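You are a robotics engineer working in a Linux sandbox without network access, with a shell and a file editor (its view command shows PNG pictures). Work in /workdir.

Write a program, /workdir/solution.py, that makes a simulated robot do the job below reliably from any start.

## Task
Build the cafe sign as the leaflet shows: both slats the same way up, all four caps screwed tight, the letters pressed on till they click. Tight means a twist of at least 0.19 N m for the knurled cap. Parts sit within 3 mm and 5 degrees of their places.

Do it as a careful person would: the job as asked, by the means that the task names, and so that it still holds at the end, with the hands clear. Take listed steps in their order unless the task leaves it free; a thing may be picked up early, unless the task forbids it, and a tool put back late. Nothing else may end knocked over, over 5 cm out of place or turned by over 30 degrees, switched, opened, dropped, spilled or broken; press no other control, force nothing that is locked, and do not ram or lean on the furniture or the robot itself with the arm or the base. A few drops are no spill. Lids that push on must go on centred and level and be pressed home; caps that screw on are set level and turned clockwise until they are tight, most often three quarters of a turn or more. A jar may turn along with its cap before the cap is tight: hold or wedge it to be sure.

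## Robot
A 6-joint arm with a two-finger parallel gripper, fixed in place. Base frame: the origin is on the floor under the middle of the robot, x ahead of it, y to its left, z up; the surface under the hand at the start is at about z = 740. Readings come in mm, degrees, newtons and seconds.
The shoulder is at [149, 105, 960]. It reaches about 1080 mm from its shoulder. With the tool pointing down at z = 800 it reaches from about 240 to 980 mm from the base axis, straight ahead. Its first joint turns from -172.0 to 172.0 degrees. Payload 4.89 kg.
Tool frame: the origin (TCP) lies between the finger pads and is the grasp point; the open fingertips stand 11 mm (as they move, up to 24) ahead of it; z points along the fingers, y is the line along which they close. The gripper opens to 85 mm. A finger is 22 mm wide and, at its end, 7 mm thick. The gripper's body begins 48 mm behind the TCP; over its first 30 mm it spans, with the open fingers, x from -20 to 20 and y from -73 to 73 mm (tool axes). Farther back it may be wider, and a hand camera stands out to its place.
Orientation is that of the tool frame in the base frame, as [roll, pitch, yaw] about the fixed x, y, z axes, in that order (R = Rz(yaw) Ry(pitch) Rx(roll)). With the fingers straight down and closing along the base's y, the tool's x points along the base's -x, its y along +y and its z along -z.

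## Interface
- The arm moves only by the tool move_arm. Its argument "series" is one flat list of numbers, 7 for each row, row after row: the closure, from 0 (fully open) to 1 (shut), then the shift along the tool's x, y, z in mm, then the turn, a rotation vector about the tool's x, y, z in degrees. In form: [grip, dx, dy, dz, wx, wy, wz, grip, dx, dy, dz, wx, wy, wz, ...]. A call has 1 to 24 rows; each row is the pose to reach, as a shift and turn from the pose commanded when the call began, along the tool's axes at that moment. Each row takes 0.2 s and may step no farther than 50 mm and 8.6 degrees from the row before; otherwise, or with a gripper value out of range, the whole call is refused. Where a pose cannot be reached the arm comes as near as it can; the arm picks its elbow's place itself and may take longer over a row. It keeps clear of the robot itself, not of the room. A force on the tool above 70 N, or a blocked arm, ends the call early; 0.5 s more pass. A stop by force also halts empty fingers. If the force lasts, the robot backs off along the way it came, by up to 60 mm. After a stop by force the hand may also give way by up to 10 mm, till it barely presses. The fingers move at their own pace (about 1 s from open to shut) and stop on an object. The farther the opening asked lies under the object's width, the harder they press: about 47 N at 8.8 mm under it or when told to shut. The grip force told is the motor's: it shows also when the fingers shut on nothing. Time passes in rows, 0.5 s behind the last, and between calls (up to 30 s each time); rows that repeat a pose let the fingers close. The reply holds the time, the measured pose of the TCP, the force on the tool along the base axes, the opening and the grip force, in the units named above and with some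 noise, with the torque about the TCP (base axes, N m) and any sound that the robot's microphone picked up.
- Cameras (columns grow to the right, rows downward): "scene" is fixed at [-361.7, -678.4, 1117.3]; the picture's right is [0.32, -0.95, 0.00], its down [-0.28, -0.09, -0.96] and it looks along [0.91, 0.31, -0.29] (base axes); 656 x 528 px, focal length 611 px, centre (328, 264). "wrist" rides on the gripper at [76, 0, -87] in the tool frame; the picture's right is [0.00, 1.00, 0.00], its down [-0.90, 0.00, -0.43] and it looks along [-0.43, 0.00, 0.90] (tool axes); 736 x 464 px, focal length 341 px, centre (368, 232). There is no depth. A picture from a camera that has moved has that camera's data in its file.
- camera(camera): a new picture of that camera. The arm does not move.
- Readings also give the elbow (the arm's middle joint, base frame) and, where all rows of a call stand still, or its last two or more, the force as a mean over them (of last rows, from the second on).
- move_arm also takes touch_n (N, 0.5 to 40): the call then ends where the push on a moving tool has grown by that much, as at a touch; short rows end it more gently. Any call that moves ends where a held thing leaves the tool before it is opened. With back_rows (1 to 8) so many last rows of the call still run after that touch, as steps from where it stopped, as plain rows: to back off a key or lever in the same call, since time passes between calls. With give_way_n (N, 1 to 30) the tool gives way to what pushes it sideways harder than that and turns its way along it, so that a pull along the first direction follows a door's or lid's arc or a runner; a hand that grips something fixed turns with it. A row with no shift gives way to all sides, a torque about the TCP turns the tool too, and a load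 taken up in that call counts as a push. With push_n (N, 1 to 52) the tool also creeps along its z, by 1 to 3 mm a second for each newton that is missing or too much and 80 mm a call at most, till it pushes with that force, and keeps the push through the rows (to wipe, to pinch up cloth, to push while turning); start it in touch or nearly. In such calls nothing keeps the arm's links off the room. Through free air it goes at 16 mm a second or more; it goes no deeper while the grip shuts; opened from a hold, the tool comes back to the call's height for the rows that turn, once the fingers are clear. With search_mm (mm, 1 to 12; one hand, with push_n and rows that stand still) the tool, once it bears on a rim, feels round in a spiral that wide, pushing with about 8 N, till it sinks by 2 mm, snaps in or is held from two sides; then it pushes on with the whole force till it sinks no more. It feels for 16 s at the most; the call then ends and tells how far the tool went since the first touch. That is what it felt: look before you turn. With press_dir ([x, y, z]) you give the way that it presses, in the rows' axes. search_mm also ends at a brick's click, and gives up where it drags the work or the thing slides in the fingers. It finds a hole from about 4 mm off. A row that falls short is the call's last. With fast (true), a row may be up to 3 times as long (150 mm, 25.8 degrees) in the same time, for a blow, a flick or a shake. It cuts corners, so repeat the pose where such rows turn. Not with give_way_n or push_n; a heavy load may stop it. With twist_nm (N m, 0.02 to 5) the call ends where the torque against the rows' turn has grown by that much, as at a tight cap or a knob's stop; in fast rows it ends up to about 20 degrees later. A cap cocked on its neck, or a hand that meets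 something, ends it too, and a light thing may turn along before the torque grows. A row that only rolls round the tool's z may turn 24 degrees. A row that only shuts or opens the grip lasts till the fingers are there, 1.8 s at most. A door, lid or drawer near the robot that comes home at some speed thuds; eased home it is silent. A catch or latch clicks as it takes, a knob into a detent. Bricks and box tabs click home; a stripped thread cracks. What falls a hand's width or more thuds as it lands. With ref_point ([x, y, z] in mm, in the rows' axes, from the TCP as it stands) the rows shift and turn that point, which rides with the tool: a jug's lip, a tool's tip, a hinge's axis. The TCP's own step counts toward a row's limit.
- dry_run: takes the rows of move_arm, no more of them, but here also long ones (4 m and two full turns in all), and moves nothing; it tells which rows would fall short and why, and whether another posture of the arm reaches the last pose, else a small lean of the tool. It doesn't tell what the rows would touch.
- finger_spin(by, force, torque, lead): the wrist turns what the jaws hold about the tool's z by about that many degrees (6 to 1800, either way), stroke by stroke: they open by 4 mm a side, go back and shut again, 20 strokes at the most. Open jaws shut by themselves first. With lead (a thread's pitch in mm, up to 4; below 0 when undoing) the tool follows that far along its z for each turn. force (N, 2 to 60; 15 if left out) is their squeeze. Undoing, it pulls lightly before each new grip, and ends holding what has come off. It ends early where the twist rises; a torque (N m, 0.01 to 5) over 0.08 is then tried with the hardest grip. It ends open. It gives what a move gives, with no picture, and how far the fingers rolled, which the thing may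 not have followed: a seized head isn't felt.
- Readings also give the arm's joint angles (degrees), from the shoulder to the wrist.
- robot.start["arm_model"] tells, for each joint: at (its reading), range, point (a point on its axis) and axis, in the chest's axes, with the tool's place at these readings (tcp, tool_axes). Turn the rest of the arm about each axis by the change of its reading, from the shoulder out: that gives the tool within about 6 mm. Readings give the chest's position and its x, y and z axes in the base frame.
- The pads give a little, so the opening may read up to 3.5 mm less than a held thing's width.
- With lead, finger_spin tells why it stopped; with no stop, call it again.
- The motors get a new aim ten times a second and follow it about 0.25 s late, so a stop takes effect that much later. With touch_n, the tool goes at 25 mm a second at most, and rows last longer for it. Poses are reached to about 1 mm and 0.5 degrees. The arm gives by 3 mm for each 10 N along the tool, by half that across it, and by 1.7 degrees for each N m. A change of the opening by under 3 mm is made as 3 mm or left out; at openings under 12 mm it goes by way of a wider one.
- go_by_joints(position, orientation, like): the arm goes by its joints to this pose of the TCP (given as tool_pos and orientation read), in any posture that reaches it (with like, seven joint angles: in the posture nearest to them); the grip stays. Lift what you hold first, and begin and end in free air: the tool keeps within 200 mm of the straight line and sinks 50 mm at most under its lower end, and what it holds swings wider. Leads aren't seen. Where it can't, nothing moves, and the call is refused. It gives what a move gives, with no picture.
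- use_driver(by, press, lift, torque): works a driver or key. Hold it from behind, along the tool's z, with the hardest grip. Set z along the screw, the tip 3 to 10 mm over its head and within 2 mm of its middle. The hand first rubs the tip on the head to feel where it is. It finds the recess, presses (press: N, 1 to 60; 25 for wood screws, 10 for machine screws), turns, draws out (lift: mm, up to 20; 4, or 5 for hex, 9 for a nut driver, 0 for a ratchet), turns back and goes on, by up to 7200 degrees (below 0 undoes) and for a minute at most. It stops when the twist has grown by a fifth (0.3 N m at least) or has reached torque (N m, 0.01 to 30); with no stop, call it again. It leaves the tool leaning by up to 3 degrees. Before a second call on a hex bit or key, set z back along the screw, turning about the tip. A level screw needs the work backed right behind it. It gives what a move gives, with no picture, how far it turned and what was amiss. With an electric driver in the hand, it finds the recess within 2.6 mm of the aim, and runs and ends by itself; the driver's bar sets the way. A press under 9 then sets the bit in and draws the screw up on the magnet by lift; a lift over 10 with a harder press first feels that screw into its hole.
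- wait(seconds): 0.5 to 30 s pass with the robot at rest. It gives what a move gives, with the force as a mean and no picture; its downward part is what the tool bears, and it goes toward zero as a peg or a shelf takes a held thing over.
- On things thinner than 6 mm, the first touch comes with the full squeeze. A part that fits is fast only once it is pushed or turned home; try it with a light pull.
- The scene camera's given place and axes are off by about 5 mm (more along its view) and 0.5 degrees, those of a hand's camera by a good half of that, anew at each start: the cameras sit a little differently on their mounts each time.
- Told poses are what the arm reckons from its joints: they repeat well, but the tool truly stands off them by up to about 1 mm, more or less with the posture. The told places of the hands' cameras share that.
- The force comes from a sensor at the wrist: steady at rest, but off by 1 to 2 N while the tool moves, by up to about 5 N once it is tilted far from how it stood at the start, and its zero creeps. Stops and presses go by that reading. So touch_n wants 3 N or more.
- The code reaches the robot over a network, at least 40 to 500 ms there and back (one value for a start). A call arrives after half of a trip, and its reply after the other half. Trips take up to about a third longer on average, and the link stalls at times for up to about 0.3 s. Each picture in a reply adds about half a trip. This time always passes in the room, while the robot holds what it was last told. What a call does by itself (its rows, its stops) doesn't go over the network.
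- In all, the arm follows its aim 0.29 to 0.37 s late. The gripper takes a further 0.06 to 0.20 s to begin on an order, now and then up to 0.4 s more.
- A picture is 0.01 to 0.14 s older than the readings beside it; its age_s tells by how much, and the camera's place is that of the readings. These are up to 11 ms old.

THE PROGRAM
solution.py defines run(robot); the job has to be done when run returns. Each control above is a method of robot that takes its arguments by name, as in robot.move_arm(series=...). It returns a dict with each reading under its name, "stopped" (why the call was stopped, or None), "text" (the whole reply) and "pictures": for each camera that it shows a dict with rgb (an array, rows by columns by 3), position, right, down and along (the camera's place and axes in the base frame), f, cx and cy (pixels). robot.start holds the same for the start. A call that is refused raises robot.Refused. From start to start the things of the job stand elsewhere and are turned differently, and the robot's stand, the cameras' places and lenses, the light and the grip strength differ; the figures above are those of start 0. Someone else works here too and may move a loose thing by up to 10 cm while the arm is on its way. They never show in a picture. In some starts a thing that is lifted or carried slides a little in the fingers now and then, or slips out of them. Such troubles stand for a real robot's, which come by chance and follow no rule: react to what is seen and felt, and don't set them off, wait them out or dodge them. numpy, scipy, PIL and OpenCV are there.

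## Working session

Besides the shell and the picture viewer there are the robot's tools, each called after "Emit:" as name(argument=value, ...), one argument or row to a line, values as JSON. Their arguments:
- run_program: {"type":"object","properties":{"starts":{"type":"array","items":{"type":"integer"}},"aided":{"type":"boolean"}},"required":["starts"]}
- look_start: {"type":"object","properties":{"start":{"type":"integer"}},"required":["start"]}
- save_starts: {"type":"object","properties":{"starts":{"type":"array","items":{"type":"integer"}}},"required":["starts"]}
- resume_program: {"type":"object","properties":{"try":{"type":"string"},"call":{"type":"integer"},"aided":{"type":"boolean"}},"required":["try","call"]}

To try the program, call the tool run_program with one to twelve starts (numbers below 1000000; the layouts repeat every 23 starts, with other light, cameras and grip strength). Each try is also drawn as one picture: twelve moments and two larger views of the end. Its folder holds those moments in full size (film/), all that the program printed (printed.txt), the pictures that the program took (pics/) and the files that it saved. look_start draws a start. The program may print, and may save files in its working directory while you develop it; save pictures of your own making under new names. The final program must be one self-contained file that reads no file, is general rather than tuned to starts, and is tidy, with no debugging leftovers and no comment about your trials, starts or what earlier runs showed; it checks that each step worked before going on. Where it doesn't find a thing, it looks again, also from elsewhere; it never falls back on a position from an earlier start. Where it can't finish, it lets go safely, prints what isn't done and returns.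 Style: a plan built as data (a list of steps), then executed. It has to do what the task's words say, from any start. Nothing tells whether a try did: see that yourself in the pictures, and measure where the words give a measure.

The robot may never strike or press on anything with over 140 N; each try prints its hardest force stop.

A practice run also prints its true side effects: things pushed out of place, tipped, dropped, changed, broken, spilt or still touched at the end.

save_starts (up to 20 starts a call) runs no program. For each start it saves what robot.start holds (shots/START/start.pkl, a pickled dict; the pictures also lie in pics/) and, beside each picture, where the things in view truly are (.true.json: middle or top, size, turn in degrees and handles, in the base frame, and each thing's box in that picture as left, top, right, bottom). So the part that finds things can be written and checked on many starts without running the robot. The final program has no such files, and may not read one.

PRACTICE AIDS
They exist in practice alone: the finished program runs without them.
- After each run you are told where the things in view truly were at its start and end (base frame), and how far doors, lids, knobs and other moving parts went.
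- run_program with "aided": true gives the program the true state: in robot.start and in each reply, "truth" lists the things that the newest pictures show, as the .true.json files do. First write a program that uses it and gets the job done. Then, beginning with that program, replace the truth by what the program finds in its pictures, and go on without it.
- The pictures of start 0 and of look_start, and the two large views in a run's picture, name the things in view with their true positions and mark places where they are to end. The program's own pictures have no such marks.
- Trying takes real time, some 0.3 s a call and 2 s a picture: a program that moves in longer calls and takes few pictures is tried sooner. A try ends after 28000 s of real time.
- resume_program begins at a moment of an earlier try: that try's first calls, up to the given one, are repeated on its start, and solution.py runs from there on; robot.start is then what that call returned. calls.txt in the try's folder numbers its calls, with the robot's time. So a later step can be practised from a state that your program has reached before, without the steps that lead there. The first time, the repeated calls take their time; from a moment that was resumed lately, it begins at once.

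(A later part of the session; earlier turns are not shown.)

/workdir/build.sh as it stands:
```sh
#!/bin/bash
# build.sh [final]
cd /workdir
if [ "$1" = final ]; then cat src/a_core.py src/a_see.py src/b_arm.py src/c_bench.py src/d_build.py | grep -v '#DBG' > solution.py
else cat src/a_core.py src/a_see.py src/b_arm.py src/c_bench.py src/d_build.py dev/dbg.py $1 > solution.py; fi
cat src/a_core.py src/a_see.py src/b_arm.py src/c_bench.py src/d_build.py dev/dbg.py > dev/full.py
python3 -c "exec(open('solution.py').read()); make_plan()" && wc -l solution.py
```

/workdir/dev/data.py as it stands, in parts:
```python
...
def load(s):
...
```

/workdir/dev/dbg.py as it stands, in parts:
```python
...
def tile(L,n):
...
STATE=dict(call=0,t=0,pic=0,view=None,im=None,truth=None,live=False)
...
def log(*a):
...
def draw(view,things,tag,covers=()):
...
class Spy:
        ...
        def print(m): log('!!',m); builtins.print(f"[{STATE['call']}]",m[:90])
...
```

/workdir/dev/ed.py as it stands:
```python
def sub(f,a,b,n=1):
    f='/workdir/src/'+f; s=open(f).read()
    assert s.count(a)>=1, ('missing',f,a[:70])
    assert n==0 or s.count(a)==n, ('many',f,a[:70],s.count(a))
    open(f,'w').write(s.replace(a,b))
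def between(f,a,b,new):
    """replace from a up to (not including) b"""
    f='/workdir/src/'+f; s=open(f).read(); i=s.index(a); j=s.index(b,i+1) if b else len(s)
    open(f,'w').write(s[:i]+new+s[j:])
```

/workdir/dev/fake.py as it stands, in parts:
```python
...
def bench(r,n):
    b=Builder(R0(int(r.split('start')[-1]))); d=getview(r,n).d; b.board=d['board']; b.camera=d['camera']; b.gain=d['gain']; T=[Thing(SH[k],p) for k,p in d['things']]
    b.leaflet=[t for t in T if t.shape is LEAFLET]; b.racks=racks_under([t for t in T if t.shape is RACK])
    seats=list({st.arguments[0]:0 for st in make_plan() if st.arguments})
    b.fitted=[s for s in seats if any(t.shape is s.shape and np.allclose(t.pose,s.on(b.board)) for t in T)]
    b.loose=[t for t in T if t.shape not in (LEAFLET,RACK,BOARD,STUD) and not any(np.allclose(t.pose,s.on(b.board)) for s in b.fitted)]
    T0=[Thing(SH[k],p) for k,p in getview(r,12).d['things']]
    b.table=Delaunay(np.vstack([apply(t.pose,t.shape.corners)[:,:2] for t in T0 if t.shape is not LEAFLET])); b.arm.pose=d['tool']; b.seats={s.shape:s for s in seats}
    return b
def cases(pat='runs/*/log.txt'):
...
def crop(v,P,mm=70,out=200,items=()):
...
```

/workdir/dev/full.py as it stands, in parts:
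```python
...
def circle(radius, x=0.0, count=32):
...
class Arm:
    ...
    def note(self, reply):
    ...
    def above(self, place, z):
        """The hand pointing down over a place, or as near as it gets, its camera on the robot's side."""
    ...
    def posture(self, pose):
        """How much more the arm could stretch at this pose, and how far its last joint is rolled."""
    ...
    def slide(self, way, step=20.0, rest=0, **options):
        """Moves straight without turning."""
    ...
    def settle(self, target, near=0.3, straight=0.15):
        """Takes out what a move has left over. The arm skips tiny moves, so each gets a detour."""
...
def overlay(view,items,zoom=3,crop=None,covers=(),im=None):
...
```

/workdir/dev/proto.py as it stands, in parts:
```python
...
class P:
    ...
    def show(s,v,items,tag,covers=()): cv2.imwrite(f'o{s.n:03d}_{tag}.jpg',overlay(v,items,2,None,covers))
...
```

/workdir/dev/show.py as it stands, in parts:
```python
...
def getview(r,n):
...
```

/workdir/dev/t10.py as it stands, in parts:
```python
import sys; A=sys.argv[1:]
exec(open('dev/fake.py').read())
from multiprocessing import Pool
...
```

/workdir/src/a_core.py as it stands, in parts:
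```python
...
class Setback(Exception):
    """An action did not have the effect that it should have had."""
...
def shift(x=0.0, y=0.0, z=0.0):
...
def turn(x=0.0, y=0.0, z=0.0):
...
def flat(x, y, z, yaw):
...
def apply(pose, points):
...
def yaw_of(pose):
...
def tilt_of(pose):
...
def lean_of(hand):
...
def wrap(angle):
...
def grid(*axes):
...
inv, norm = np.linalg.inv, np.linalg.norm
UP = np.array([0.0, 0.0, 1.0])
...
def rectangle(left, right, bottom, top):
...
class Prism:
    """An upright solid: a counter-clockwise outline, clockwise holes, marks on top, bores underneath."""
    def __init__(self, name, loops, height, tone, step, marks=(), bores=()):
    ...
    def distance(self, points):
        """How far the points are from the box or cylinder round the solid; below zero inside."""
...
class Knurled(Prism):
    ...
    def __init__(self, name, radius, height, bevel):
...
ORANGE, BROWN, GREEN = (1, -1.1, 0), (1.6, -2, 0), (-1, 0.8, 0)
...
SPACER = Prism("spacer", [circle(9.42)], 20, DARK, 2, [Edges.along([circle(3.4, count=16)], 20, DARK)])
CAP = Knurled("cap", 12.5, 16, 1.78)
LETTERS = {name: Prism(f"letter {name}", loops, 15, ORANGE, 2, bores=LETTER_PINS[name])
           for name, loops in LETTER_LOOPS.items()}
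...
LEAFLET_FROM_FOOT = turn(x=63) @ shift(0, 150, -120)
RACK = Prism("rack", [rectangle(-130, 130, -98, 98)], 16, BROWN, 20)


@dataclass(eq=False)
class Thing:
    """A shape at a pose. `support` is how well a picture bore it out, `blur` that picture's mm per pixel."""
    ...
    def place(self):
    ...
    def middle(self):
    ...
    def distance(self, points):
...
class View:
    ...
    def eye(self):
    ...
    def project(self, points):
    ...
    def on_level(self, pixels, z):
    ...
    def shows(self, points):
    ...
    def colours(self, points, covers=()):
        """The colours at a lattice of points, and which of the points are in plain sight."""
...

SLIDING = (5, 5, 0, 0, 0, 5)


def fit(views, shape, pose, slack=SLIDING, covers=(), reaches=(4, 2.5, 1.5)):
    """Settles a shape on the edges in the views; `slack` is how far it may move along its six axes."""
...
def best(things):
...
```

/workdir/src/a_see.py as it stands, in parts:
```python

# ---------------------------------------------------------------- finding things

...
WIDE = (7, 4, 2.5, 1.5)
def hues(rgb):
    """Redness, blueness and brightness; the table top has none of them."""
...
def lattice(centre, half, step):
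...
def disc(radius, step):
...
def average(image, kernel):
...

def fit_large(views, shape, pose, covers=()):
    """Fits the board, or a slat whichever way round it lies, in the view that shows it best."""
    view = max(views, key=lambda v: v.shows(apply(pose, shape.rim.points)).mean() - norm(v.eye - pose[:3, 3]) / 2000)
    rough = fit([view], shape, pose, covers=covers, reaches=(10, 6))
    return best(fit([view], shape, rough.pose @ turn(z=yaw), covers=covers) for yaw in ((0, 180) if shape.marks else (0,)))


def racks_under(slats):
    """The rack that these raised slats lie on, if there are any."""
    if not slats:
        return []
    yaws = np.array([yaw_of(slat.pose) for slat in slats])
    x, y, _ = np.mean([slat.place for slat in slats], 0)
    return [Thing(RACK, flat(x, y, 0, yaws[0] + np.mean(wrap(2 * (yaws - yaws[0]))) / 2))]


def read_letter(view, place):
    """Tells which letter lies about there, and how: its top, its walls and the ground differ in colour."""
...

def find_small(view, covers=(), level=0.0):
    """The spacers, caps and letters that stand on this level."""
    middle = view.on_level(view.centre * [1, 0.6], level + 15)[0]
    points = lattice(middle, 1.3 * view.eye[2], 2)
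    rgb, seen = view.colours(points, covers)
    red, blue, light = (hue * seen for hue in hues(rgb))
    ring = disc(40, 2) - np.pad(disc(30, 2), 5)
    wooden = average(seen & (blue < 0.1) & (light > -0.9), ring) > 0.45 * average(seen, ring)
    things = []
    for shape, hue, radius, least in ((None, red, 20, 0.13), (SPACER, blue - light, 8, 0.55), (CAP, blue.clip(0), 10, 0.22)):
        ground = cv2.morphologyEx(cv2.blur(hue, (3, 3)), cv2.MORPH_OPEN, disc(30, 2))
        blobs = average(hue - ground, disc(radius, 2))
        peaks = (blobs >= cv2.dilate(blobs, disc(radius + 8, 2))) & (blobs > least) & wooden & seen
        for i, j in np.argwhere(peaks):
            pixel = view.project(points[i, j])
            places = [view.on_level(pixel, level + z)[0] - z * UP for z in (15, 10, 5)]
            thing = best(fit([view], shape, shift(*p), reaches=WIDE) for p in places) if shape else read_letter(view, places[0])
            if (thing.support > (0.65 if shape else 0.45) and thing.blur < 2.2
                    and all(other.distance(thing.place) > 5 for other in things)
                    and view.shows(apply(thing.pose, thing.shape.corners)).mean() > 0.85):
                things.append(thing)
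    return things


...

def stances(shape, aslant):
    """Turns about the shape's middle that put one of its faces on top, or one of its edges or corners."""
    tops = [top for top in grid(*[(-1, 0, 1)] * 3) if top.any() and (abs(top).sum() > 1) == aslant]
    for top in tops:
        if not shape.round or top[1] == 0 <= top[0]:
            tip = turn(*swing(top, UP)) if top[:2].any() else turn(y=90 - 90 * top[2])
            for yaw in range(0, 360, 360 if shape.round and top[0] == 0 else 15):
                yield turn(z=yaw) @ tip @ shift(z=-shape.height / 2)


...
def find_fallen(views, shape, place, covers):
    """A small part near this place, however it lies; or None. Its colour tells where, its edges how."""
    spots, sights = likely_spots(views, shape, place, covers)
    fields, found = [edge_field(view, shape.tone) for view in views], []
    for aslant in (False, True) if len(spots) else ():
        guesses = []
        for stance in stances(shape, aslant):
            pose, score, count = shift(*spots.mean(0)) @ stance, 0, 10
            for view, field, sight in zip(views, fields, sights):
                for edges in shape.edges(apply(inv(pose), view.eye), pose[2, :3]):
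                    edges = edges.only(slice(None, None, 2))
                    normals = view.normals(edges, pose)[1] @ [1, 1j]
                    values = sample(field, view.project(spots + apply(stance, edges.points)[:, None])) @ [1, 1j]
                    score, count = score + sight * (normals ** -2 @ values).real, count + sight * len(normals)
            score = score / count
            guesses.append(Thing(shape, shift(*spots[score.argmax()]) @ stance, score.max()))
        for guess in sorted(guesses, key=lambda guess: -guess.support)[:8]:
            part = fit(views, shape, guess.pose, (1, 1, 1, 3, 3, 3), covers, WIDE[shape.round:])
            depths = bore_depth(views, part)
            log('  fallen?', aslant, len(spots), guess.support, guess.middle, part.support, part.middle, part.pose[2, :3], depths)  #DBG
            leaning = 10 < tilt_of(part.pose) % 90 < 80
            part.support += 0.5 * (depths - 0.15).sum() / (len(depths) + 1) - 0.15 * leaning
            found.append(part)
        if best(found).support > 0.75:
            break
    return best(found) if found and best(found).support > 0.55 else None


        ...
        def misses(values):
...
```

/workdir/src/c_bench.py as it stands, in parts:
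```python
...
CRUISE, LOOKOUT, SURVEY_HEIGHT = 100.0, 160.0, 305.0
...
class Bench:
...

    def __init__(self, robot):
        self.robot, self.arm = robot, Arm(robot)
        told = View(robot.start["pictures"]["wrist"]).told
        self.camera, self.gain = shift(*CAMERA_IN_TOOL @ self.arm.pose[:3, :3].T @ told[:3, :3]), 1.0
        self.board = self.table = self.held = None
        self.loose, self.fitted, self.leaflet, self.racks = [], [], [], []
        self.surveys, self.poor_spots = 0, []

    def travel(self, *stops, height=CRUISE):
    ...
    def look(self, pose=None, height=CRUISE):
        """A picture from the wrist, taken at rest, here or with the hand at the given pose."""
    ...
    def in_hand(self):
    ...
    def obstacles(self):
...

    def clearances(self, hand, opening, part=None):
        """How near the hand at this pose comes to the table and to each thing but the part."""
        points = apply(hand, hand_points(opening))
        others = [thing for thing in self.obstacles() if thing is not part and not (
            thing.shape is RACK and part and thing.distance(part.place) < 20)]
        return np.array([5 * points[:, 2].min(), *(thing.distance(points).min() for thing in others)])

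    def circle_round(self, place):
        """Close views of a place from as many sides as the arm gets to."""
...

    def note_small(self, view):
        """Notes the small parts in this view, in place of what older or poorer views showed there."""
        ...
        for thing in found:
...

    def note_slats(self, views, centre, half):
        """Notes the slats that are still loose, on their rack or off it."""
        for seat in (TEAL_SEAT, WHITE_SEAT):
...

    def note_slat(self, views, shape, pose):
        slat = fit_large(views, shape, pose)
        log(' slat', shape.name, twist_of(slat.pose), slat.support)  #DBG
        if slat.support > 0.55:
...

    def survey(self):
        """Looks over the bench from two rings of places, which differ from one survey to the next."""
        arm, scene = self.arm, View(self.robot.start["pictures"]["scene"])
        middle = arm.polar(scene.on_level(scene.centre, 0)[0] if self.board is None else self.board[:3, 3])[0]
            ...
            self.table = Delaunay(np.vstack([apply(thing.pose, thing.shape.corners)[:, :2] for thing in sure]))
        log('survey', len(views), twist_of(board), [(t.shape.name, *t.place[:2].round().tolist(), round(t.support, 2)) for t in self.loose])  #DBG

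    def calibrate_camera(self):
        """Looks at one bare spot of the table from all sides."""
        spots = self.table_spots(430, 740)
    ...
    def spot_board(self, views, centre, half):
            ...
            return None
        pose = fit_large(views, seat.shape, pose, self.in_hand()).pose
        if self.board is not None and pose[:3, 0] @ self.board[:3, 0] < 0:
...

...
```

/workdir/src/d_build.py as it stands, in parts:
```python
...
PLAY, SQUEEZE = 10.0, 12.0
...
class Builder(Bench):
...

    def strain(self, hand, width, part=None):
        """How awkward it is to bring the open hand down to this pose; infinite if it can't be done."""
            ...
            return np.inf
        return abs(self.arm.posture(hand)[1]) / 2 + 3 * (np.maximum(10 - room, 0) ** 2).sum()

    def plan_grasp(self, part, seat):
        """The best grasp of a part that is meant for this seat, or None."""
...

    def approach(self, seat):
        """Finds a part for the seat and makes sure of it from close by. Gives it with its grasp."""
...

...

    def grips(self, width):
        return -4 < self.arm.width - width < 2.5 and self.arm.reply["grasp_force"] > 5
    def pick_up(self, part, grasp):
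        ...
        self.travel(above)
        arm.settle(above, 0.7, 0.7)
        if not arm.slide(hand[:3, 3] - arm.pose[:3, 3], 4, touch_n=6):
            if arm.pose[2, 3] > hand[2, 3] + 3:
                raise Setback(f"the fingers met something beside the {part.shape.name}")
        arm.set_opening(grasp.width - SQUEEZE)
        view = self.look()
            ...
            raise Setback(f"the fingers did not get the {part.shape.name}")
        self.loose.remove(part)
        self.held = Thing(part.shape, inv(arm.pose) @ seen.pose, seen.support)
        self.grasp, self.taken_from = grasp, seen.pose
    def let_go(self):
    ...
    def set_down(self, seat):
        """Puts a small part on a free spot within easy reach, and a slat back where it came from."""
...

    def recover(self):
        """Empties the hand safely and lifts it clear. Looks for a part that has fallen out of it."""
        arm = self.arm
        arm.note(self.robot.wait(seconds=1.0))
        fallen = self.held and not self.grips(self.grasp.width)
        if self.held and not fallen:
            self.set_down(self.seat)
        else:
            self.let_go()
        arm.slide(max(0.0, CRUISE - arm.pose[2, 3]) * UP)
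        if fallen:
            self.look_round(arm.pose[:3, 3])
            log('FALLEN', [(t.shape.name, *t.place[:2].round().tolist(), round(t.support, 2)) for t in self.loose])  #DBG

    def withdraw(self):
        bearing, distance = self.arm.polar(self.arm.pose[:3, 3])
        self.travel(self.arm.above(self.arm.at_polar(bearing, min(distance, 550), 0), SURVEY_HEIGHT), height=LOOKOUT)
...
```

```bash
cd /workdir && cat dev/dbg.py dev/collect.py; export OMP_NUM_THREADS=1 OPENBLAS_NUM_THREADS=1; cat > /tmp/e.py <<'E'
exec(open('/workdir/dev/ed.py').read())
sub('a_see.py','covers, WIDE[shape.round:])','covers, WIDE[1:] if shape.round else WIDE)')
E
python3 /tmp/e.py && ./build.sh && time python3 dev/t10.py
```

```text
def overlay(view,items,zoom=3,crop=None,covers=(),im=None):
    if im is None: im=cv2.resize(np.clip(view.rgb[:,:,::-1]+(1-view.free[...,None])*[25,0,0],0,255).astype('u1'),None,fx=zoom,fy=zoom,interpolation=cv2.INTER_CUBIC)
    allp=[]
    for shape,pose in items:
        for e in view.visible(shape,pose,covers):
            px=view.project(apply(pose,e.points)); q,n,f=view.match(e,pose,1.5); ok=f&(norm(q-px,axis=1)<1)
            for p,o in zip(px,ok): cv2.circle(im,tuple(int(v) for v in (p+.5)*zoom),1,(0,255,0) if o else (255,0,255),-1)
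            allp.append(px)
    if crop and allp:
        c=np.vstack(allp); c=(c.min(0)+c.max(0))/2*zoom
        im=cv2.getRectSubPix(im,(crop,crop),(float(int(c[0]))+.5,float(int(c[1]))+.5))
    elif crop: im=cv2.resize(im,(crop,crop))
    return im
def tile(L,n):
    L=list(L); L+=[L[0]*0]*(-len(L)%n)
    return np.vstack([np.hstack(L[i:i+n]) for i in range(0,len(L),n)])
import pickle,builtins
np.set_printoptions(suppress=True,precision=2,linewidth=250)
STATE=dict(call=0,t=0,pic=0,view=None,im=None,truth=None,live=False)
def fmt(x):
    if isinstance(x,(float,np.floating)): return f'{x:.2f}'
    if isinstance(x,(list,tuple,np.ndarray)): return '['+' '.join(fmt(v) for v in x)+']'
    return str(x)
def log(*a):
    line=f"{STATE['call']} {STATE['t']:.0f}s p{STATE['pic']} "+' '.join(fmt(x) for x in a)
    if STATE['live']: open('log.txt','a').write(line+'\n')
    else: builtins.print(line)
def keep(picture,bench):
    STATE['pic']+=1; p=dict(picture); p['png']=cv2.imencode('.jpg',p.pop('rgb'),[1,98,cv2.IMWRITE_JPEG_SAMPLING_FACTOR,cv2.IMWRITE_JPEG_SAMPLING_FACTOR_444])[1]
    pickle.dump(dict(pic=p,tool=bench.arm.pose,width=bench.arm.width,camera=bench.camera,gain=bench.gain,board=bench.board,truth=STATE['truth'],held=bench.held and (bench.held.shape.name,bench.held.pose),things=[(t.shape.name,t.pose) for t in (bench.obstacles() if bench.board is not None else [])]),open('views.pkl','ab'))
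def draw(view,things,tag,covers=()):
    if STATE['live']: pickle.dump((STATE['pic'],tag,[(t.shape.name,t.pose) for t in things],[(t.shape.name,t.pose) for t in covers]),open('draws.pkl','ab'))
class Spy:
    def __init__(s,r):
        global print
        s.r=r; STATE['live']=True
        def print(m): log('!!',m); builtins.print(f"[{STATE['call']}]",m[:90])
    def __getattr__(s,n):
        v=getattr(s.r,n)
        if n in('start','Refused'): return v
        def call(**k):
            STATE['call']+=1; r=v(**k); STATE['t']=r.get('time_s',STATE['t']); STATE['truth']=r.get('truth'); return r
        return call


def kind(n): return 'spacer' if 'spacer' in n else 'cap' if 'knurled' in n else 'letter '+n.split()[1].upper() if 'raised' in n else n
def run(robot):
    robot=Spy(robot); b=Builder(robot); plan=make_plan(); arm=b.arm
    rng=np.random.default_rng(int(robot.start['pictures']['wrist']['rgb'].sum()))
    full=robot.start['tool_pos'][1]>100
    for st in plan[:10 if full else 3]:
        if not carry_out(b,st): break
    seats={st.arguments[0].shape:st.arguments[0] for st in plan if st.arguments}
    parts=[t for t in b.loose if t.shape.small]; rng.shuffle(parts)
    for part in parts[:10]:
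        try:
            shape=part.shape
            G=[g for g in grasps(part) if g.up[2]>.5 and 44<lean_of(g.hand)<46]; S=[b.strain(part.pose@g.hand,g.width,part) for g in G]
            if not G or min(S)>500: continue
            b.note_small(b.look(arm.above(part.place,140)))
            part=min((t for t in b.loose if t.shape is shape),key=lambda t:norm(t.place-part.place))
            b.pick_up(part,G[int(np.argmin(S))])
            u=rng.random(); spots=b.table_spots(450,750)
            if u<(.7 if full else .3): spot=apply(b.board,[rng.uniform(-170,170),rng.uniform(-95,95),0])
            elif u<.4: spot=b.racks[0].place*[1,1,0]+rng.uniform(-50,50,3)*[1,1,0]
            else: spot=spots[rng.integers(len(spots))]
            be,di=arm.polar(spot); spot=arm.at_polar(be,min(di,740),0)
            hand=flat(*spot[:2],rng.uniform(100,115),be+rng.uniform(-30,30))@turn(y=rng.uniform(10,35))@HAND_DOWN
            b.travel(hand); b.held=None; arm.opening=85
            arm.follow([arm.pose]*3); arm.note(robot.wait(seconds=2))
            b.look(arm.above(spot,SURVEY_HEIGHT)); first=STATE['pic']
            T=[np.array(t['centre'])-[0,0,740] for t in STATE['truth'] if kind(t['name'])==shape.name]
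            T=[c for c in T if all(norm(o.middle-c)>10 for o in b.obstacles() if o.shape is shape)]
            if not T: log('LOST',shape.name); continue
            c=min(T,key=lambda c:norm(c-spot)); b.circle_round(c+rng.uniform(-8,8,3))
            log('CASE',shape.name.replace(' ','_'),first,STATE['pic'],*c,*spot[:2])
            b.loose.append(Thing(shape,shift(*c-UP*shape.height/2),1,0))
        except (Setback,robot.Refused) as e:
            log('!!',e); b.let_go(); arm.slide(max(0.0, CRUISE - arm.pose[2, 3]) * UP)
    b.withdraw()
1611 solution.py
0 cap z31 s0.78 e2.3 tilt92 1s | 1 tter C z7 s0.99 e1.1 tilt0 3s | 2 tter A z35 s0.95 e0.7 tilt95 3s | 3 cap z51 s0.95 e0.5 tilt2 1s | 4 cap z31 s0.81 e1.7 tilt4 1s | 5 cap z8 s1.14 e0.5 tilt179 1s | 6 tter F z51 s1.00 e1.4 tilt3 2s | 7 cap z13 s0.86 e1.8 tilt91 1s | 8 tter A z17 s0.97 e1.0 tilt150 3s | 9 spacer z27 s1.00 e0.6 tilt90 1s | 10 tter E z25 s0.98 e1.3 tilt0 3s | 11 tter C z25 s1.15 e1.3 tilt180 3s | 12 spacer z28 s0.99 e0.9 tilt0 1s | 13 spacer z9 s1.00 e0.6 tilt90 1s | 14 spacer z40 s1.00 e51.9 tilt89 1s | 15 cap z8 s0.94 e1.1 tilt1 1s | 16 tter E z7 s0.97 e1.0 tilt0 3s | 17 tter F z16 s1.02 e0.4 tilt90 2s | 18 tter A z7 s0.98 e1.2 tilt0 3s | 19 cap z31 s0.90 e1.8 tilt90 1s | 20 cap z51 s0.91 e0.7 tilt2 1s | 21 cap z8 s1.12 e0.3 tilt179 1s | 22 cap z8 s0.93 e0.3 tilt1 1s | 23 tter C z50 s0.99 e0.9 tilt0 2s | 24 cap z13 s0.95 e1.5 tilt91 1s | 25 tter A z50 s1.00 e1.2 tilt0 2s | 26 tter F z50 s0.99 e0.8 tilt1 2s | 27 cap z30 s0.86 e2.0 tilt89 1s | 28 cap z51 s0.97 e0.9 tilt1 1s | 29 tter C z34 s0.98 e1.1 tilt90 3s | 30 tter F z7 s0.92 e0.7 tilt1 2s | 31 cap z51 s0.91 e0.5 tilt0 1s | 32 cap z13 s0.91 e1.8 tilt91 1s | 33 cap z12 s0.86 e1.4 tilt90 1s | 34 tter E z7 s1.13 e0.7 tilt180 3s | 35 tter A z16 s1.01 e0.3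 tilt90 3s | 36 tter C z7 s1.12 e0.8 tilt179 3s | 37 tter F z47 s0.84 e0.6 tilt24 3s | 38 tter A z50 s0.98 e0.6 tilt1 2s | 40 tter E z7 s0.97 e0.7 tilt0 2s | 42 tter C z54 s0.85 e0.8 tilt12 3s | 43 cap z8 s0.93 e0.9 tilt1 1s | 44 cap z51 s0.98 e0.4 tilt1 1s
real	0m38.696s
user	1m13.263s
sys	0m1.391s
```

```bash
cd /workdir && export OMP_NUM_THREADS=1 OPENBLAS_NUM_THREADS=1; python3 dev/t10.py 4 14 0 | cut -c1-170
```

```text
0 0s p0   fallen? False 1598 0.34 [641.00 215.00 31.00] 0.69 [640.92 213.10 30.94] [1.00 -0.00 0.01] [0.00]
0 0s p0   fallen? False 1598 0.32 [641.00 215.00 31.00] 0.68 [641.51 216.98 30.96] [1.00 0.00 -0.03] [0.00 0.00]
0 0s p0   fallen? False 1598 0.29 [641.00 212.00 31.00] 0.58 [640.77 210.31 31.13] [1.00 -0.00 -0.03] [0.00]
0 0s p0   fallen? False 1598 0.27 [641.00 212.00 31.00] 0.62 [641.65 214.03 30.65] [1.00 -0.00 -0.03] [0.00]
0 0s p0   fallen? False 1598 0.24 [641.00 215.00 31.00] 0.81 [640.25 215.63 32.44] [0.06 0.03 1.00] []
0 0s p0   fallen? False 1598 0.20 [641.00 218.00 31.00] 0.56 [641.22 215.97 30.52] [1.00 -0.00 0.00] [0.50 0.02]
0 0s p0   fallen? False 1598 0.20 [641.00 215.00 31.00] 0.69 [639.73 215.94 30.75] [-0.02 -0.01 -1.00] [0.01 0.00 0.00 0.00]
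0 0s p0   fallen? False 1598 0.19 [641.00 215.00 25.00] 0.51 [640.60 216.29 25.20] [1.00 -0.00 -0.01] [0.01 0.02]
0 0s p0   fallen? False 166 0.42 [618.00 323.00 25.00] 1.00 [616.97 322.94 27.27] [1.00 0.00 0.02] []
0 0s p0   fallen? False 166 0.41 [618.00 323.00 25.00] 0.98 [616.94 322.97 27.30] [1.00 -0.00 -0.01] []
0 0s p0   fallen? False 166 0.37 [570.00 341.00 40.00] 0.97 [569.75 340.62 40.34] [0.99 0.01 -0.13] []
0 0s p0   fallen? False 166 0.36 [618.00 323.00 25.00] 1.00 [616.95 322.92 27.29] [1.00 -0.00 0.02] []
0 0s p0   fallen? False 166 0.35 [570.00 341.00 40.00] 0.97 [569.74 340.61 40.34] [0.99 -0.01 -0.14] []
0 0s p0   fallen? False 166 0.35 [618.00 323.00 25.00] 0.98 [616.97 322.96 27.29] [1.00 0.00 -0.01] []
0 0s p0   fallen? False 166 0.34 [570.00 341.00 40.00] 0.90 [569.68 340.57 40.38] [0.99 0.01 0.14] []
0 0s p0   fallen? False 166 0.34 [570.00 341.00 40.00] 0.89 [569.68 340.63 40.41] [0.99 -0.01 0.13] []
0 0s p0   fallen? False 1209 0.41 [646.00 250.00 31.00] 0.71 [645.08 251.53 30.95] [1.00 -0.00 -0.02] [0.08 0.50]
0 0s p0   fallen? False 1209 0.37 [646.00 247.00 31.00] 0.66 [646.45 245.57 30.48] [1.00 0.00 0.01] [0.00 0.12]
0 0s p0   fallen? False 1209 0.32 [646.00 250.00 31.00] 0.73 [644.80 251.95 30.48] [1.00 0.00 -0.03] [0.10 0.50]
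0 0s p0   fallen? False 1209 0.30 [646.00 250.00 31.00] 0.74 [645.92 247.56 30.60] [1.00 -0.00 0.00] [0.03 0.00]
0 0s p0   fallen? False 1209 0.27 [646.00 247.00 34.00] 0.73 [644.57 246.93 33.51] [0.02 -0.05 1.00] []
0 0s p0   fallen? False 1209 0.23 [646.00 247.00 31.00] 0.71 [645.74 249.74 30.72] [1.00 -0.00 -0.04] [0.07 0.50]
0 0s p0   fallen? False 1209 0.22 [646.00 247.00 31.00] 0.60 [646.31 245.05 30.62] [1.00 0.00 0.01] [0.00 0.30]
0 0s p0   fallen? False 1209 0.21 [646.00 247.00 28.00] 0.71 [646.54 246.49 27.42] [-0.02 -0.05 -1.00] [0.00 0.00 0.00 0.00]
4 cap z31 s0.81 e1.7 tilt4 1s | 14 spacer z40 s1.00 e51.9 tilt89 0s | 0 cap z31 s0.78 e2.3 tilt92 1s
```

View /workdir/dev/a.jpg

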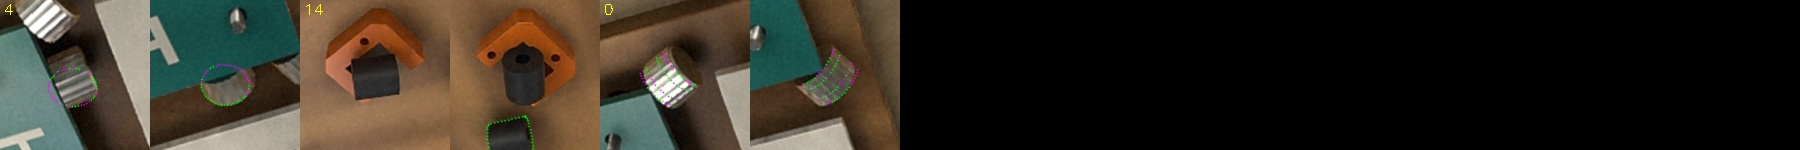

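```bash
cd /workdir && grep -h -i -E "no longer in the fingers|left the|has turned in" runs/01[0-7]*/log.txt | cut -c1-150 | head -30; ls runs | tail -22 | tr '\n' ' '; df -h . | tail -1
```

```text
101 155s p22    reply None stopped in row 19: the held thing left the tool; the commanded pose is [359.00 726.40 833.20] [-0.10 -0.20 -0.10] [0.03 -0.
101 155s p22 !! Setback: the arm was stopped on its way (stopped in row 19: the held thing left the tool; the commanded pose is now the measured one)
97 164s p27    reply None stopped in row 6: the held thing left the tool; the commanded pose is  [384.60 349.00 840.10] [0.10 0.00 0.10] [0.01 0.03 0.
97 164s p27 !! Setback: the arm was stopped on its way (stopped in row 6: the held thing left the tool; the commanded pose is now the measured one)
372 783s p60    reply None stopped in row 7: the held thing left the tool; the commanded pose is  [546.70 -243.10 840.30] [-1.10 0.10 0.20] [-0.01 -0.
372 783s p60 !! Setback: the arm was stopped on its way (stopped in row 7: the held thing left the tool; the commanded pose is now the measured one)
477 993s p74    reply None stopped in row 5: the held thing left the tool; the commanded pose is  [801.20 -202.90 841.10] [-0.50 0.70 0.10] [-0.11 -0.
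477 993s p74 !! Setback: the arm was stopped on its way (stopped in row 5: the held thing left the tool; the commanded pose is now the measured one)
205 397s p44    reply None stopped in row 6: the held thing left the tool; the commanded pose is  [827.70 40.70 840.40] [-0.40 0.40 0.10] [-0.05 -0.04
205 397s p44 !! Setback: the arm was stopped on its way (stopped in row 6: the held thing left the tool; the commanded pose is now the measured one)
201 357s p49    reply None stopped in row 6: the held thing left the tool; the commanded pose is  [583.90 240.90 854.30] [0.10 1.30 0.70] [-0.19 -0.06
201 357s p49 !! the arm was stopped on its way (stopped in row 6: the held thing left the tool; the commanded pose is now the measured one)
273 439s p58    reply None stopped in row 6: the held thing left the tool; the commanded pose is  [634.70 573.70 854.80] [0.60 -0.50 0.10] [0.02 0.05 
273 439s p58 !! the arm was stopped on its way (stopped in row 6: the held thing left the tool; the commanded pose is now the measured one)
014_start19 014_start2 014_start21 014_start22 014_start4 014_start5 014_start8 014_start9 015_start1 015_start11 016_start10 016_start11 016_start15 016_start3 016_start5 016_start6 017_start26 017_start29 017_start33 017_start38 017_start39 017_start47 /dev/vda        252G  2.9G   79G   4% /
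```

```bash
cd /workdir && export OMP_NUM_THREADS=1 OPENBLAS_NUM_THREADS=1; cat > /tmp/e.py <<'E'
exec(open('/workdir/dev/ed.py').read())
sub('a_core.py','''SLIDING = (5, 5, 0, 0, 0, 5)
''','''SLIDING, TUMBLING = (5, 5, 0, 0, 0, 5), (5, 5, 10, 3, 5, 5)
''')
sub('a_core.py','''16, BROWN, 20)

''','''16, BROWN, 20)
RAIL = Prism("rail", [rectangle(-6, 6, -80, 80)], 16, BROWN, 20)

''')
between('a_see.py','def fit_large(','def racks_under','''def fit_large(views, shape, pose, slack=SLIDING, covers=()):
    """Fits the board, or a slat whichever way round it lies, in the view that shows it best."""
    rim = apply(pose, shape.rim.points)
    view = max(views, key=lambda view: view.shows(rim).mean() - norm(view.eye - pose[:3, 3]) / 2000)
    rough = fit([view], shape, pose, slack, covers, (10, 6) if slack is SLIDING else (16, 10, 6)).pose
    return best(fit([view], shape, rough @ turn(z=yaw), slack, covers) for yaw in ((0, 180) if shape.marks else (0,)))


''')
sub('a_see.py','''    """The rack that these raised slats lie on, if there are any."""''','''    """The rack that these raised slats lie on, and its rails."""''')
sub('a_see.py','''    return [Thing(RACK, flat(x, y, 0, yaws[0] + np.mean(wrap(2 * (yaws - yaws[0]))) / 2))]
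''','''    pose = flat(x, y, 0, yaws[0] + np.mean(wrap(2 * (yaws - yaws[0]))) / 2)
    return [Thing(RACK, pose), Thing(RAIL, pose @ shift(-92)), Thing(RAIL, pose @ shift(92))]
''')
between('a_see.py','def find_small(','# ------------------','''def find_blobs(view, covers):
    """Patches on the table of the size and colour of a small part: the shapes that each may be, and its top."""
    points = lattice(view.on_level(view.centre * [1, 0.6], 15)[0], 1.3 * view.eye[2], 2)
    rgb, seen = view.colours(points, covers)
    red, blue, light = (hue * seen for hue in hues(rgb))
    ring = disc(40, 2) - np.pad(disc(30, 2), 5)
    wooden = average(seen & (blue < 0.1) & (light > -0.9), ring) > 0.45 * average(seen, ring)
    for shapes, hue, radius, least in ((list(LETTERS.values()), red, 20, 0.13), ([SPACER], blue - light, 8, 0.55),
                                       ([CAP], blue.clip(0), 10, 0.22)):
        ground = cv2.morphologyEx(cv2.blur(hue, (3, 3)), cv2.MORPH_OPEN, disc(30, 2))
        blobs = average(hue - ground, disc(radius, 2))
        for top in points[(blobs >= cv2.dilate(blobs, disc(radius + 8, 2))) & (blobs > least) & wooden & seen]:
            yield shapes, top


def find_small(view, covers):
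    """The spacers, caps and letters that stand on the table."""
    things = []
    for (shape, *_), top in find_blobs(view, covers):
        places = [view.on_level(view.project(top), z)[0] - z * UP for z in (15, 10, 5)]
        if shape.round:
            thing = best(fit([view], shape, shift(*place), reaches=WIDE) for place in places)
        else:
            thing = read_letter(view, places[0])
        if (thing.support > (0.65 if shape.round else 0.45) and thing.blur < 2.2
                and all(other.distance(thing.place) > 5 for other in things)
                and view.shows(apply(thing.pose, thing.shape.corners)).mean() > 0.85):
            things.append(thing)
    return things


''')
between('a_see.py','''            leaning = 10 <''','''            found.append(part)''','''            part.support += 0.5 * (depths - 0.15).sum() / (len(depths) + 1) - 0.15 * (not lies_firm(part, covers))
''')
sub('a_see.py','''def stances(''','''def lies_firm(part, covers):
    """Whether the part lies level, on the table or on top of one of these things."""
    corners = apply(part.pose, part.shape.corners)
    feet = corners[corners[:, 2] < corners[:, 2].min() + 2]
    room = min(feet[:, 2].min(), *(cover.distance(feet).min() for cover in covers))
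    return room < 4 and not 10 < tilt_of(part.pose) % 90 < 80


def stances(''')

sub('c_bench.py','''        self.surveys, self.poor_spots = 0, []
''','''        self.surveys, self.poor_spots, self.tumbled = 0, [], set()
''')
sub('c_bench.py','''    def clearances(''','''    def covers(self):
        """The things that hide what is behind them, as far as they were seen clearly."""
        return [thing for thing in self.obstacles() if thing.shape is not RACK and (
            thing.support > 0.8 or not (thing.shape.small and thing.standing))] + self.in_hand()

    def clearances(''')
between('c_bench.py','''    def note_small(''','''    def note_slats''','''    def note(self, part):
        """Notes a small part, in place of what older or poorer views showed there."""
        rivals = [old for old in self.loose if old.shape.small and old.distance(part.middle) < 6]
        if all(part.blur < max(old.blur, 1.0) for old in rivals):
            self.loose = [old for old in self.loose if old not in rivals] + [part]

    def note_small(self, view):
        for part in find_small(view, [thing for thing in self.covers() if not (thing.shape.small and thing.standing)]):
            self.note(part)

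''')
sub('c_bench.py','''        slat = fit_large(views, shape, pose)
''','''        slat = fit_large(views, shape, pose, TUMBLING if shape in self.tumbled else SLIDING)
''')
sub('c_bench.py','fit_large(views, seat.shape, pose, self.in_hand())','fit_large(views, seat.shape, pose, covers=self.in_hand())')
sub('c_bench.py','''    def survey(self):
        """Looks over the bench from two rings of places, which differ from one survey to the next."""
''','''    def examine(self, shape, place):
        """Looks from all sides for a small part that may lie any way up. Notes it and gives it, or None."""
        views = self.circle_round(place)
        part = find_fallen(views, shape, place, self.covers()) if views else None
        log(' examine', shape.name, place, part and (part.middle, part.pose[2, :3], part.support)); [draw(v, [part], 'fallen', (), k - len(views) + 1) for k, v in enumerate(views) if part]  #DBG
        if part and tilt_of(part.pose) < 8 and part.place[2] < 2:
            part.pose = flat(*part.middle[:2], 0, yaw_of(part.pose))
            part = part if shape.round else best(read_letter(view, part.place) for view in views)
        if part:
            part.blur = 0.0
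            self.note(part)
        return part

    def hunt(self, shape, views, place, radius):
        """Searches for a lost small part: where its colour shows unexplained, then where it would not show."""
        blobs = [top for view in views for shapes, top in find_blobs(view, self.covers())
                 if shape in shapes and norm(top - view.eye) < 1.7 * view.eye[2]]
        hidden = [place * [1, 1, 0], *apply(self.board, grid([-125, 0, 125], [-45, 45], [30]))]
        seen = []
        for spot in (spot for spots in (blobs, hidden) for spot in sorted(spots, key=lambda spot: norm(spot - place))):
            if norm((spot - place)[:2]) < radius and all(norm((spot - old)[:2]) > 35 for old in seen):
                seen.append(spot)
                if (part := self.examine(shape, spot)) and part.shape is shape:
                    return

    def look_round(self, shape, place):
        """Notes what lies round a place from which a part has gone."""
        self.arm.opening = 85
        view = self.look(self.arm.above(place, SURVEY_HEIGHT))
        self.note_slats([view], place, 400)
        if shape.small and shape in self.tumbled:
            self.hunt(shape, [view], place, 250)
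        self.note_small(view)

    def survey(self):
        """Looks over the bench from two rings of places, which differ from one survey to the next. Gives the views."""
''')
sub('c_bench.py','''for t in self.loose])  #DBG

    def calibrate_camera''','''for t in self.loose])  #DBG
        return views

    def calibrate_camera''')

sub('d_build.py','''    def strain(self''','''    def __init__(self, robot):
        super().__init__(robot)
        self.seat = self.grasp = self.taken_from = None
        self.misses = []

    def strain(self''')
sub('d_build.py','''        return abs(self.arm.posture(hand)[1]) / 2 + 3 * (np.maximum(10 - room, 0) ** 2).sum()
''','''        misses = sum(norm((hand - miss)[:3, 3]) < 12 and abs(hand[:3, 1] @ miss[:3, 1]) > 0.9 for miss in self.misses)
        return abs(self.arm.posture(hand)[1]) / 2 + 3 * (np.maximum(10 - room, 0) ** 2).sum() + 400 * misses
''')
between('d_build.py','''    def approach(''','''    def grips(''','''    def look_closely(self, guess, hand):
        """What lies where a part is thought to be, seen from just above its grasp; or None."""
        backed = [hand @ shift(x, 0, -80) for x in (-30, 0)]
        view = self.look(next(filter(self.arm.reaches, backed), backed[-1]))
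        slats = [thing for thing in self.loose if not thing.shape.small]
        self.loose.remove(guess)
        self.note_small(view)
        for slat in () if guess.shape.small else slats:
            self.note_slat([view], slat.shape, slat.pose)
        there = [thing for thing in self.loose if norm(thing.place - guess.place) < 12]
        log(' approach', guess.shape.name, guess.place, lean_of(hand), [(t.shape.name, t.place - guess.place, t.support) for t in there]); draw(view, there, 'approach')  #DBG
        return there[-1] if there else None

    def approach(self, seat):
        """Finds a part for the seat, a fallen one first, and makes sure of it from close by. Gives it with its grasp."""
        shape, views, hunted, examined = seat.shape, None, False, None
        for _ in range(14):
            guesses = [thing for thing in self.loose if thing.shape is shape] or [
                thing for thing in self.loose if thing.shape.tone is shape.tone is ORANGE and thing.blur > 0.8]
            plans = [(guess, grasp) for guess in guesses if (grasp := self.plan_grasp(guess, seat))]
            if not plans:
                if hunted:
                    break
                if views:
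                    self.tumbled.add(shape)
                    self.hunt(shape, views, self.board[:3, 3], np.inf)
                views, hunted = views or self.survey(), bool(views)
                continue
            guess, grasp = min(plans, key=lambda plan: (plan[0].standing, plan[1].cost - 300 * plan[0].support))
            if shape.small and shape in self.tumbled and guess is not examined:
                self.loose.remove(guess)
                part = examined = self.examine(shape, guess.middle)
                if part:
                    continue
            elif shape.small and not guess.standing:
                return guess, grasp
            else:
                self.arm.opening = grasp.width + PLAY
                part = self.look_closely(guess, guess.pose @ grasp.hand)
            if not part:
                self.look_round(shape, guess.place)
            elif part.shape is shape and (grasp := self.plan_grasp(part, seat)):
                return part, grasp
        raise Setback(f"no {shape.name} was found where the hand can take it")

''')
sub('d_build.py','''        arm.settle(above, 0.7, 0.7)
        if not arm.slide(hand[:3, 3] - arm.pose[:3, 3], 4, touch_n=6):
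            if arm.pose[2, 3] > hand[2, 3] + 3:
                raise Setback(f"the fingers met something beside the {part.shape.name}")
''','''        arm.settle(above, 0.7, 0.7)
        self.misses.append(hand)
        if not arm.slide(hand[:3, 3] - arm.pose[:3, 3], 4, touch_n=6) and arm.pose[2, 3] > hand[2, 3] + 3:
            raise Setback(f"the fingers met something beside the {part.shape.name}")
''')
sub('d_build.py','''        self.loose.remove(part)
        self.held =''','''        self.misses.pop()
        self.loose.remove(part)
        self.held =''')
between('d_build.py','''    def recover(''','''    def withdraw''','''    def recover(self):
        """Empties the hand safely and lifts it clear. Looks for a part that has fallen out of it."""
        arm = self.arm
        arm.note(self.robot.wait(seconds=1.0))
        fallen = self.held and not self.grips(self.grasp.width)
        if self.seat and self.seat not in self.fitted:
            self.tumbled.add(self.seat.shape)
        if self.held and not fallen:
            self.set_down(self.seat)
        else:
            self.let_go()
        arm.slide(max(0.0, CRUISE - arm.pose[2, 3]) * UP)
        if fallen:
            self.look_round(self.seat.shape, arm.pose[:3, 3])

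''')
sub('d_build.py','tries=3','tries=5')
s=open('/workdir/dev/dbg.py').read()
s=s.replace("def draw(view,things,tag,covers=()):","def draw(view,things,tag,covers=(),off=0):").replace("pickle.dump((STATE['pic'],tag","pickle.dump((STATE['pic']+off,tag")
open('/workdir/dev/dbg.py','w').write(s)
E
python3 /tmp/e.py && ./build.sh && cat > dev/t11.py <<'E'
import sys; A=sys.argv[1:]
exec(open('dev/fake.py').read())
from multiprocessing import Pool
C=cases(); log=lambda *a:None
def one(i):
    r,s,a,b,c,spot=C[i]
    if c[2]<0: return None
    V=[getview(r,n) for n in range(a+1,b+1)]; B=bench(r,a); v=getview(r,a)
    bl=[top for sh,top in find_blobs(v,B.covers()) if s in sh and norm(top-v.eye)<1.7*v.eye[2]]
    o=f'{i} {s.name[-3:]} z{c[2]:.0f} r{norm((c-spot)[:2]):.0f} b'+','.join(f'{norm((t-c)[:2]):.0f}' for t in bl)
    p=find_fallen(V,s,c,B.covers())
    if p: B.loose.append(p); o+=f' s{p.support:.2f} t{tilt_of(p.pose):.0f}'
    for k in (CAP,SPACER):
        q=find_fallen(V,k,c,B.covers())
        if q: o+=f' FALSE {k.name} {q.support:.2f} d{norm(q.middle-c):.0f} z{q.middle[2]:.0f}'; ims=[crop(w,q.middle,70,110,[(k,q.pose)]) for w in V[:2]]; cv2.putText(ims[0],str(i),(3,14),0,.5,(0,255,255),1); return o,ims
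    return o,[]
cv2.setNumThreads(1)
R=[x for x in Pool(2).map(one,[int(a) for a in A] or range(len(C))) if x]
print(' | '.join(x[0] for x in R)); cv2.imwrite('dev/a.jpg',tile(sum((x[1] for x in R),[]),12))
E
sed -i 's/if t.shape not in (LEAFLET,RACK,BOARD,STUD)/if t.shape not in (LEAFLET,RACK,RAIL,BOARD,STUD)/' dev/fake.py; python3 dev/t11.py
```

```text
1685 solution.py
0 cap z31 r46 b s0.78 t92 | 1 r C z7 r144 b8 s0.99 t0 | 2 r A z35 r12 b s0.95 t95 | 3 cap z51 r11 b467 s0.95 t2 | 4 cap z31 r5 b s0.66 t4 | 5 cap z8 r26 b1 s1.14 t179 FALSE cap 0.55 d20 z24 | 6 r F z51 r16 b270 s1.00 t3 | 7 cap z13 r24 b1 s0.86 t91 | 8 r A z17 r67 b4 s0.97 t150 FALSE cap 0.56 d74 z26 | 9 cer z27 r30 b266,258,370,260,301 s1.00 t90 | 10 r E z25 r21 b s0.98 t0 | 11 r C z25 r67 b s1.15 t180 | 12 cer z28 r36 b354,334,233,307,285,201,281,370 s0.99 t0 | 13 cer z9 r110 b7,324,329,340,359,225 s1.00 t90 | 14 cer z40 r12 b244,240,243,333,261,269,298 s1.00 t89 FALSE cap 0.70 d0 z40 | 15 cap z8 r80 b1 s0.94 t1 FALSE cap 0.58 d21 z26 | 16 r E z7 r97 b3 s0.97 t0 | 17 r F z16 r141 b2 s1.02 t90 | 18 r A z7 r218 b5 s0.98 t0 | 19 cap z31 r45 b s0.90 t90 | 20 cap z51 r4 b s0.91 t2 | 21 cap z8 r48 b2 s1.12 t179 | 22 cap z8 r39 b0 s0.93 t1 | 23 r C z50 r17 b s0.99 t0 | 24 cap z13 r141 b s0.95 t91 | 25 r A z50 r19 b s1.00 t0 | 26 r F z50 r14 b s0.99 t1 | 27 cap z30 r12 b s0.86 t89 | 28 cap z51 r4 b s0.97 t1 | 29 r C z34 r35 b s0.98 t90 | 30 r F z7 r138 b10 s0.92 t1 | 31 cap z51 r14 b s0.91 t0 | 32 cap z13 r9 b2,262 s0.91 t91 | 33 cap z12 r12 b2 s0.86 t90 | 34 r E z7 r73 b3 s1.13 t180 | 35 r A z16 r134 b5 s1.01 t90 | 36 r C z7 r46 b1 s1.12 t179 | 37 r F z47 r30 b s0.84 t24 | 38 r A z50 r2 b s0.98 t1 | 40 r E z7 r86 b1 s0.97 t0 | 42 r C z54 r6 b s0.85 t12 | 43 cap z8 r130 b375,280,1 s0.93 t1 | 44 cap z51 r9 b364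 s0.98 t1
```

View /workdir/dev/a.jpg

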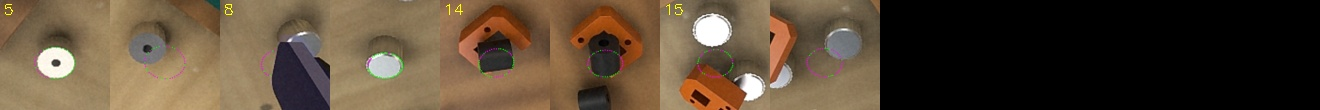

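```bash
cd /workdir && export OMP_NUM_THREADS=1 OPENBLAS_NUM_THREADS=1; cat > /tmp/t.py <<'E'
exec(open('dev/fake.py').read())
C=cases(); L=[]
for i in (24,13,43):
    r,s,a,b,c,spot=C[i]; B=bench(r,a); v=getview(r,a); im=overlay(v,[],1)
    for sh,top in find_blobs(v,B.covers()):
        if s in sh: cv2.circle(im,tuple(v.project(top).astype(int).tolist()),14,(0,0,255),1)
    cv2.circle(im,tuple(v.project(c).astype(int).tolist()),22,(0,255,0),1); L.append(cv2.resize(im,None,fx=.8,fy=.8))
cv2.imwrite('dev/a.jpg',tile(L,3))
E
python3 /tmp/t.py
```

```text
(no output)
```

View /workdir/dev/a.jpg

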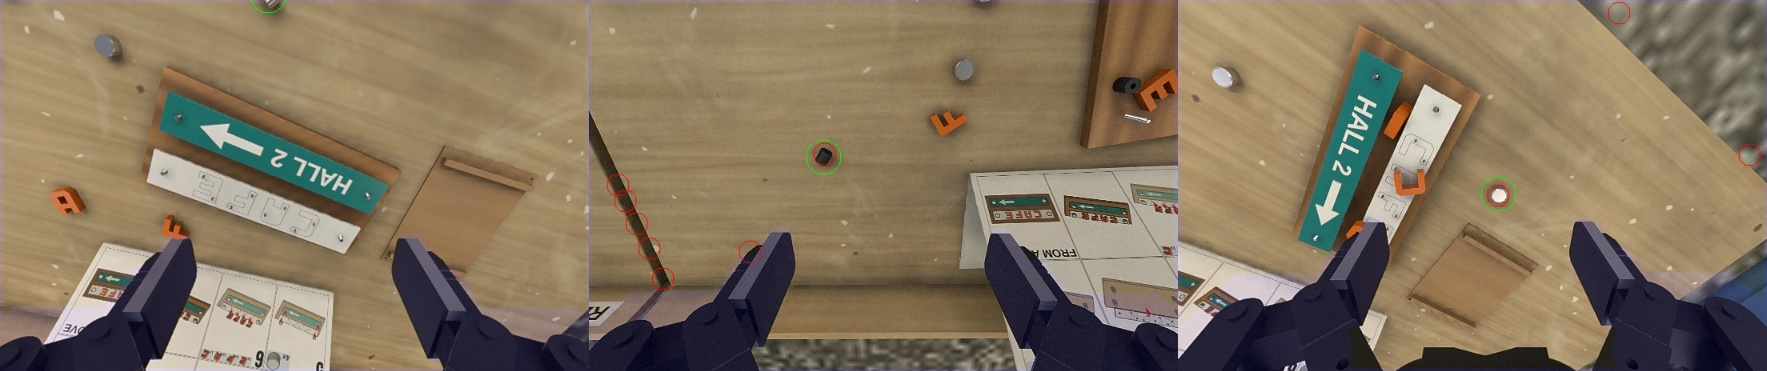

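```bash
cd /workdir && export OMP_NUM_THREADS=1 OPENBLAS_NUM_THREADS=1; cat > /tmp/t.py <<'E'
exec(open('dev/fake.py').read())
C=cases(); print(C[13][0],C[13][4])
L=[]
for n in [int(C[13][0].split('start')[1])%23,0,2,4,7,11,13,19]:
    s=pickle.load(open(f'shots/{n}/start.pkl','rb')); im=cv2.resize(s['pictures']['scene']['rgb'][:,:,::-1],None,fx=.65,fy=.65,interpolation=cv2.INTER_AREA); cv2.putText(im,str(n),(3,14),0,.5,(0,255,255),1); L.append(im)
cv2.imwrite('dev/a.jpg',tile(L,4))
E
python3 /tmp/t.py
```

```text
017_start29 [ 835. -102.    9.]
```

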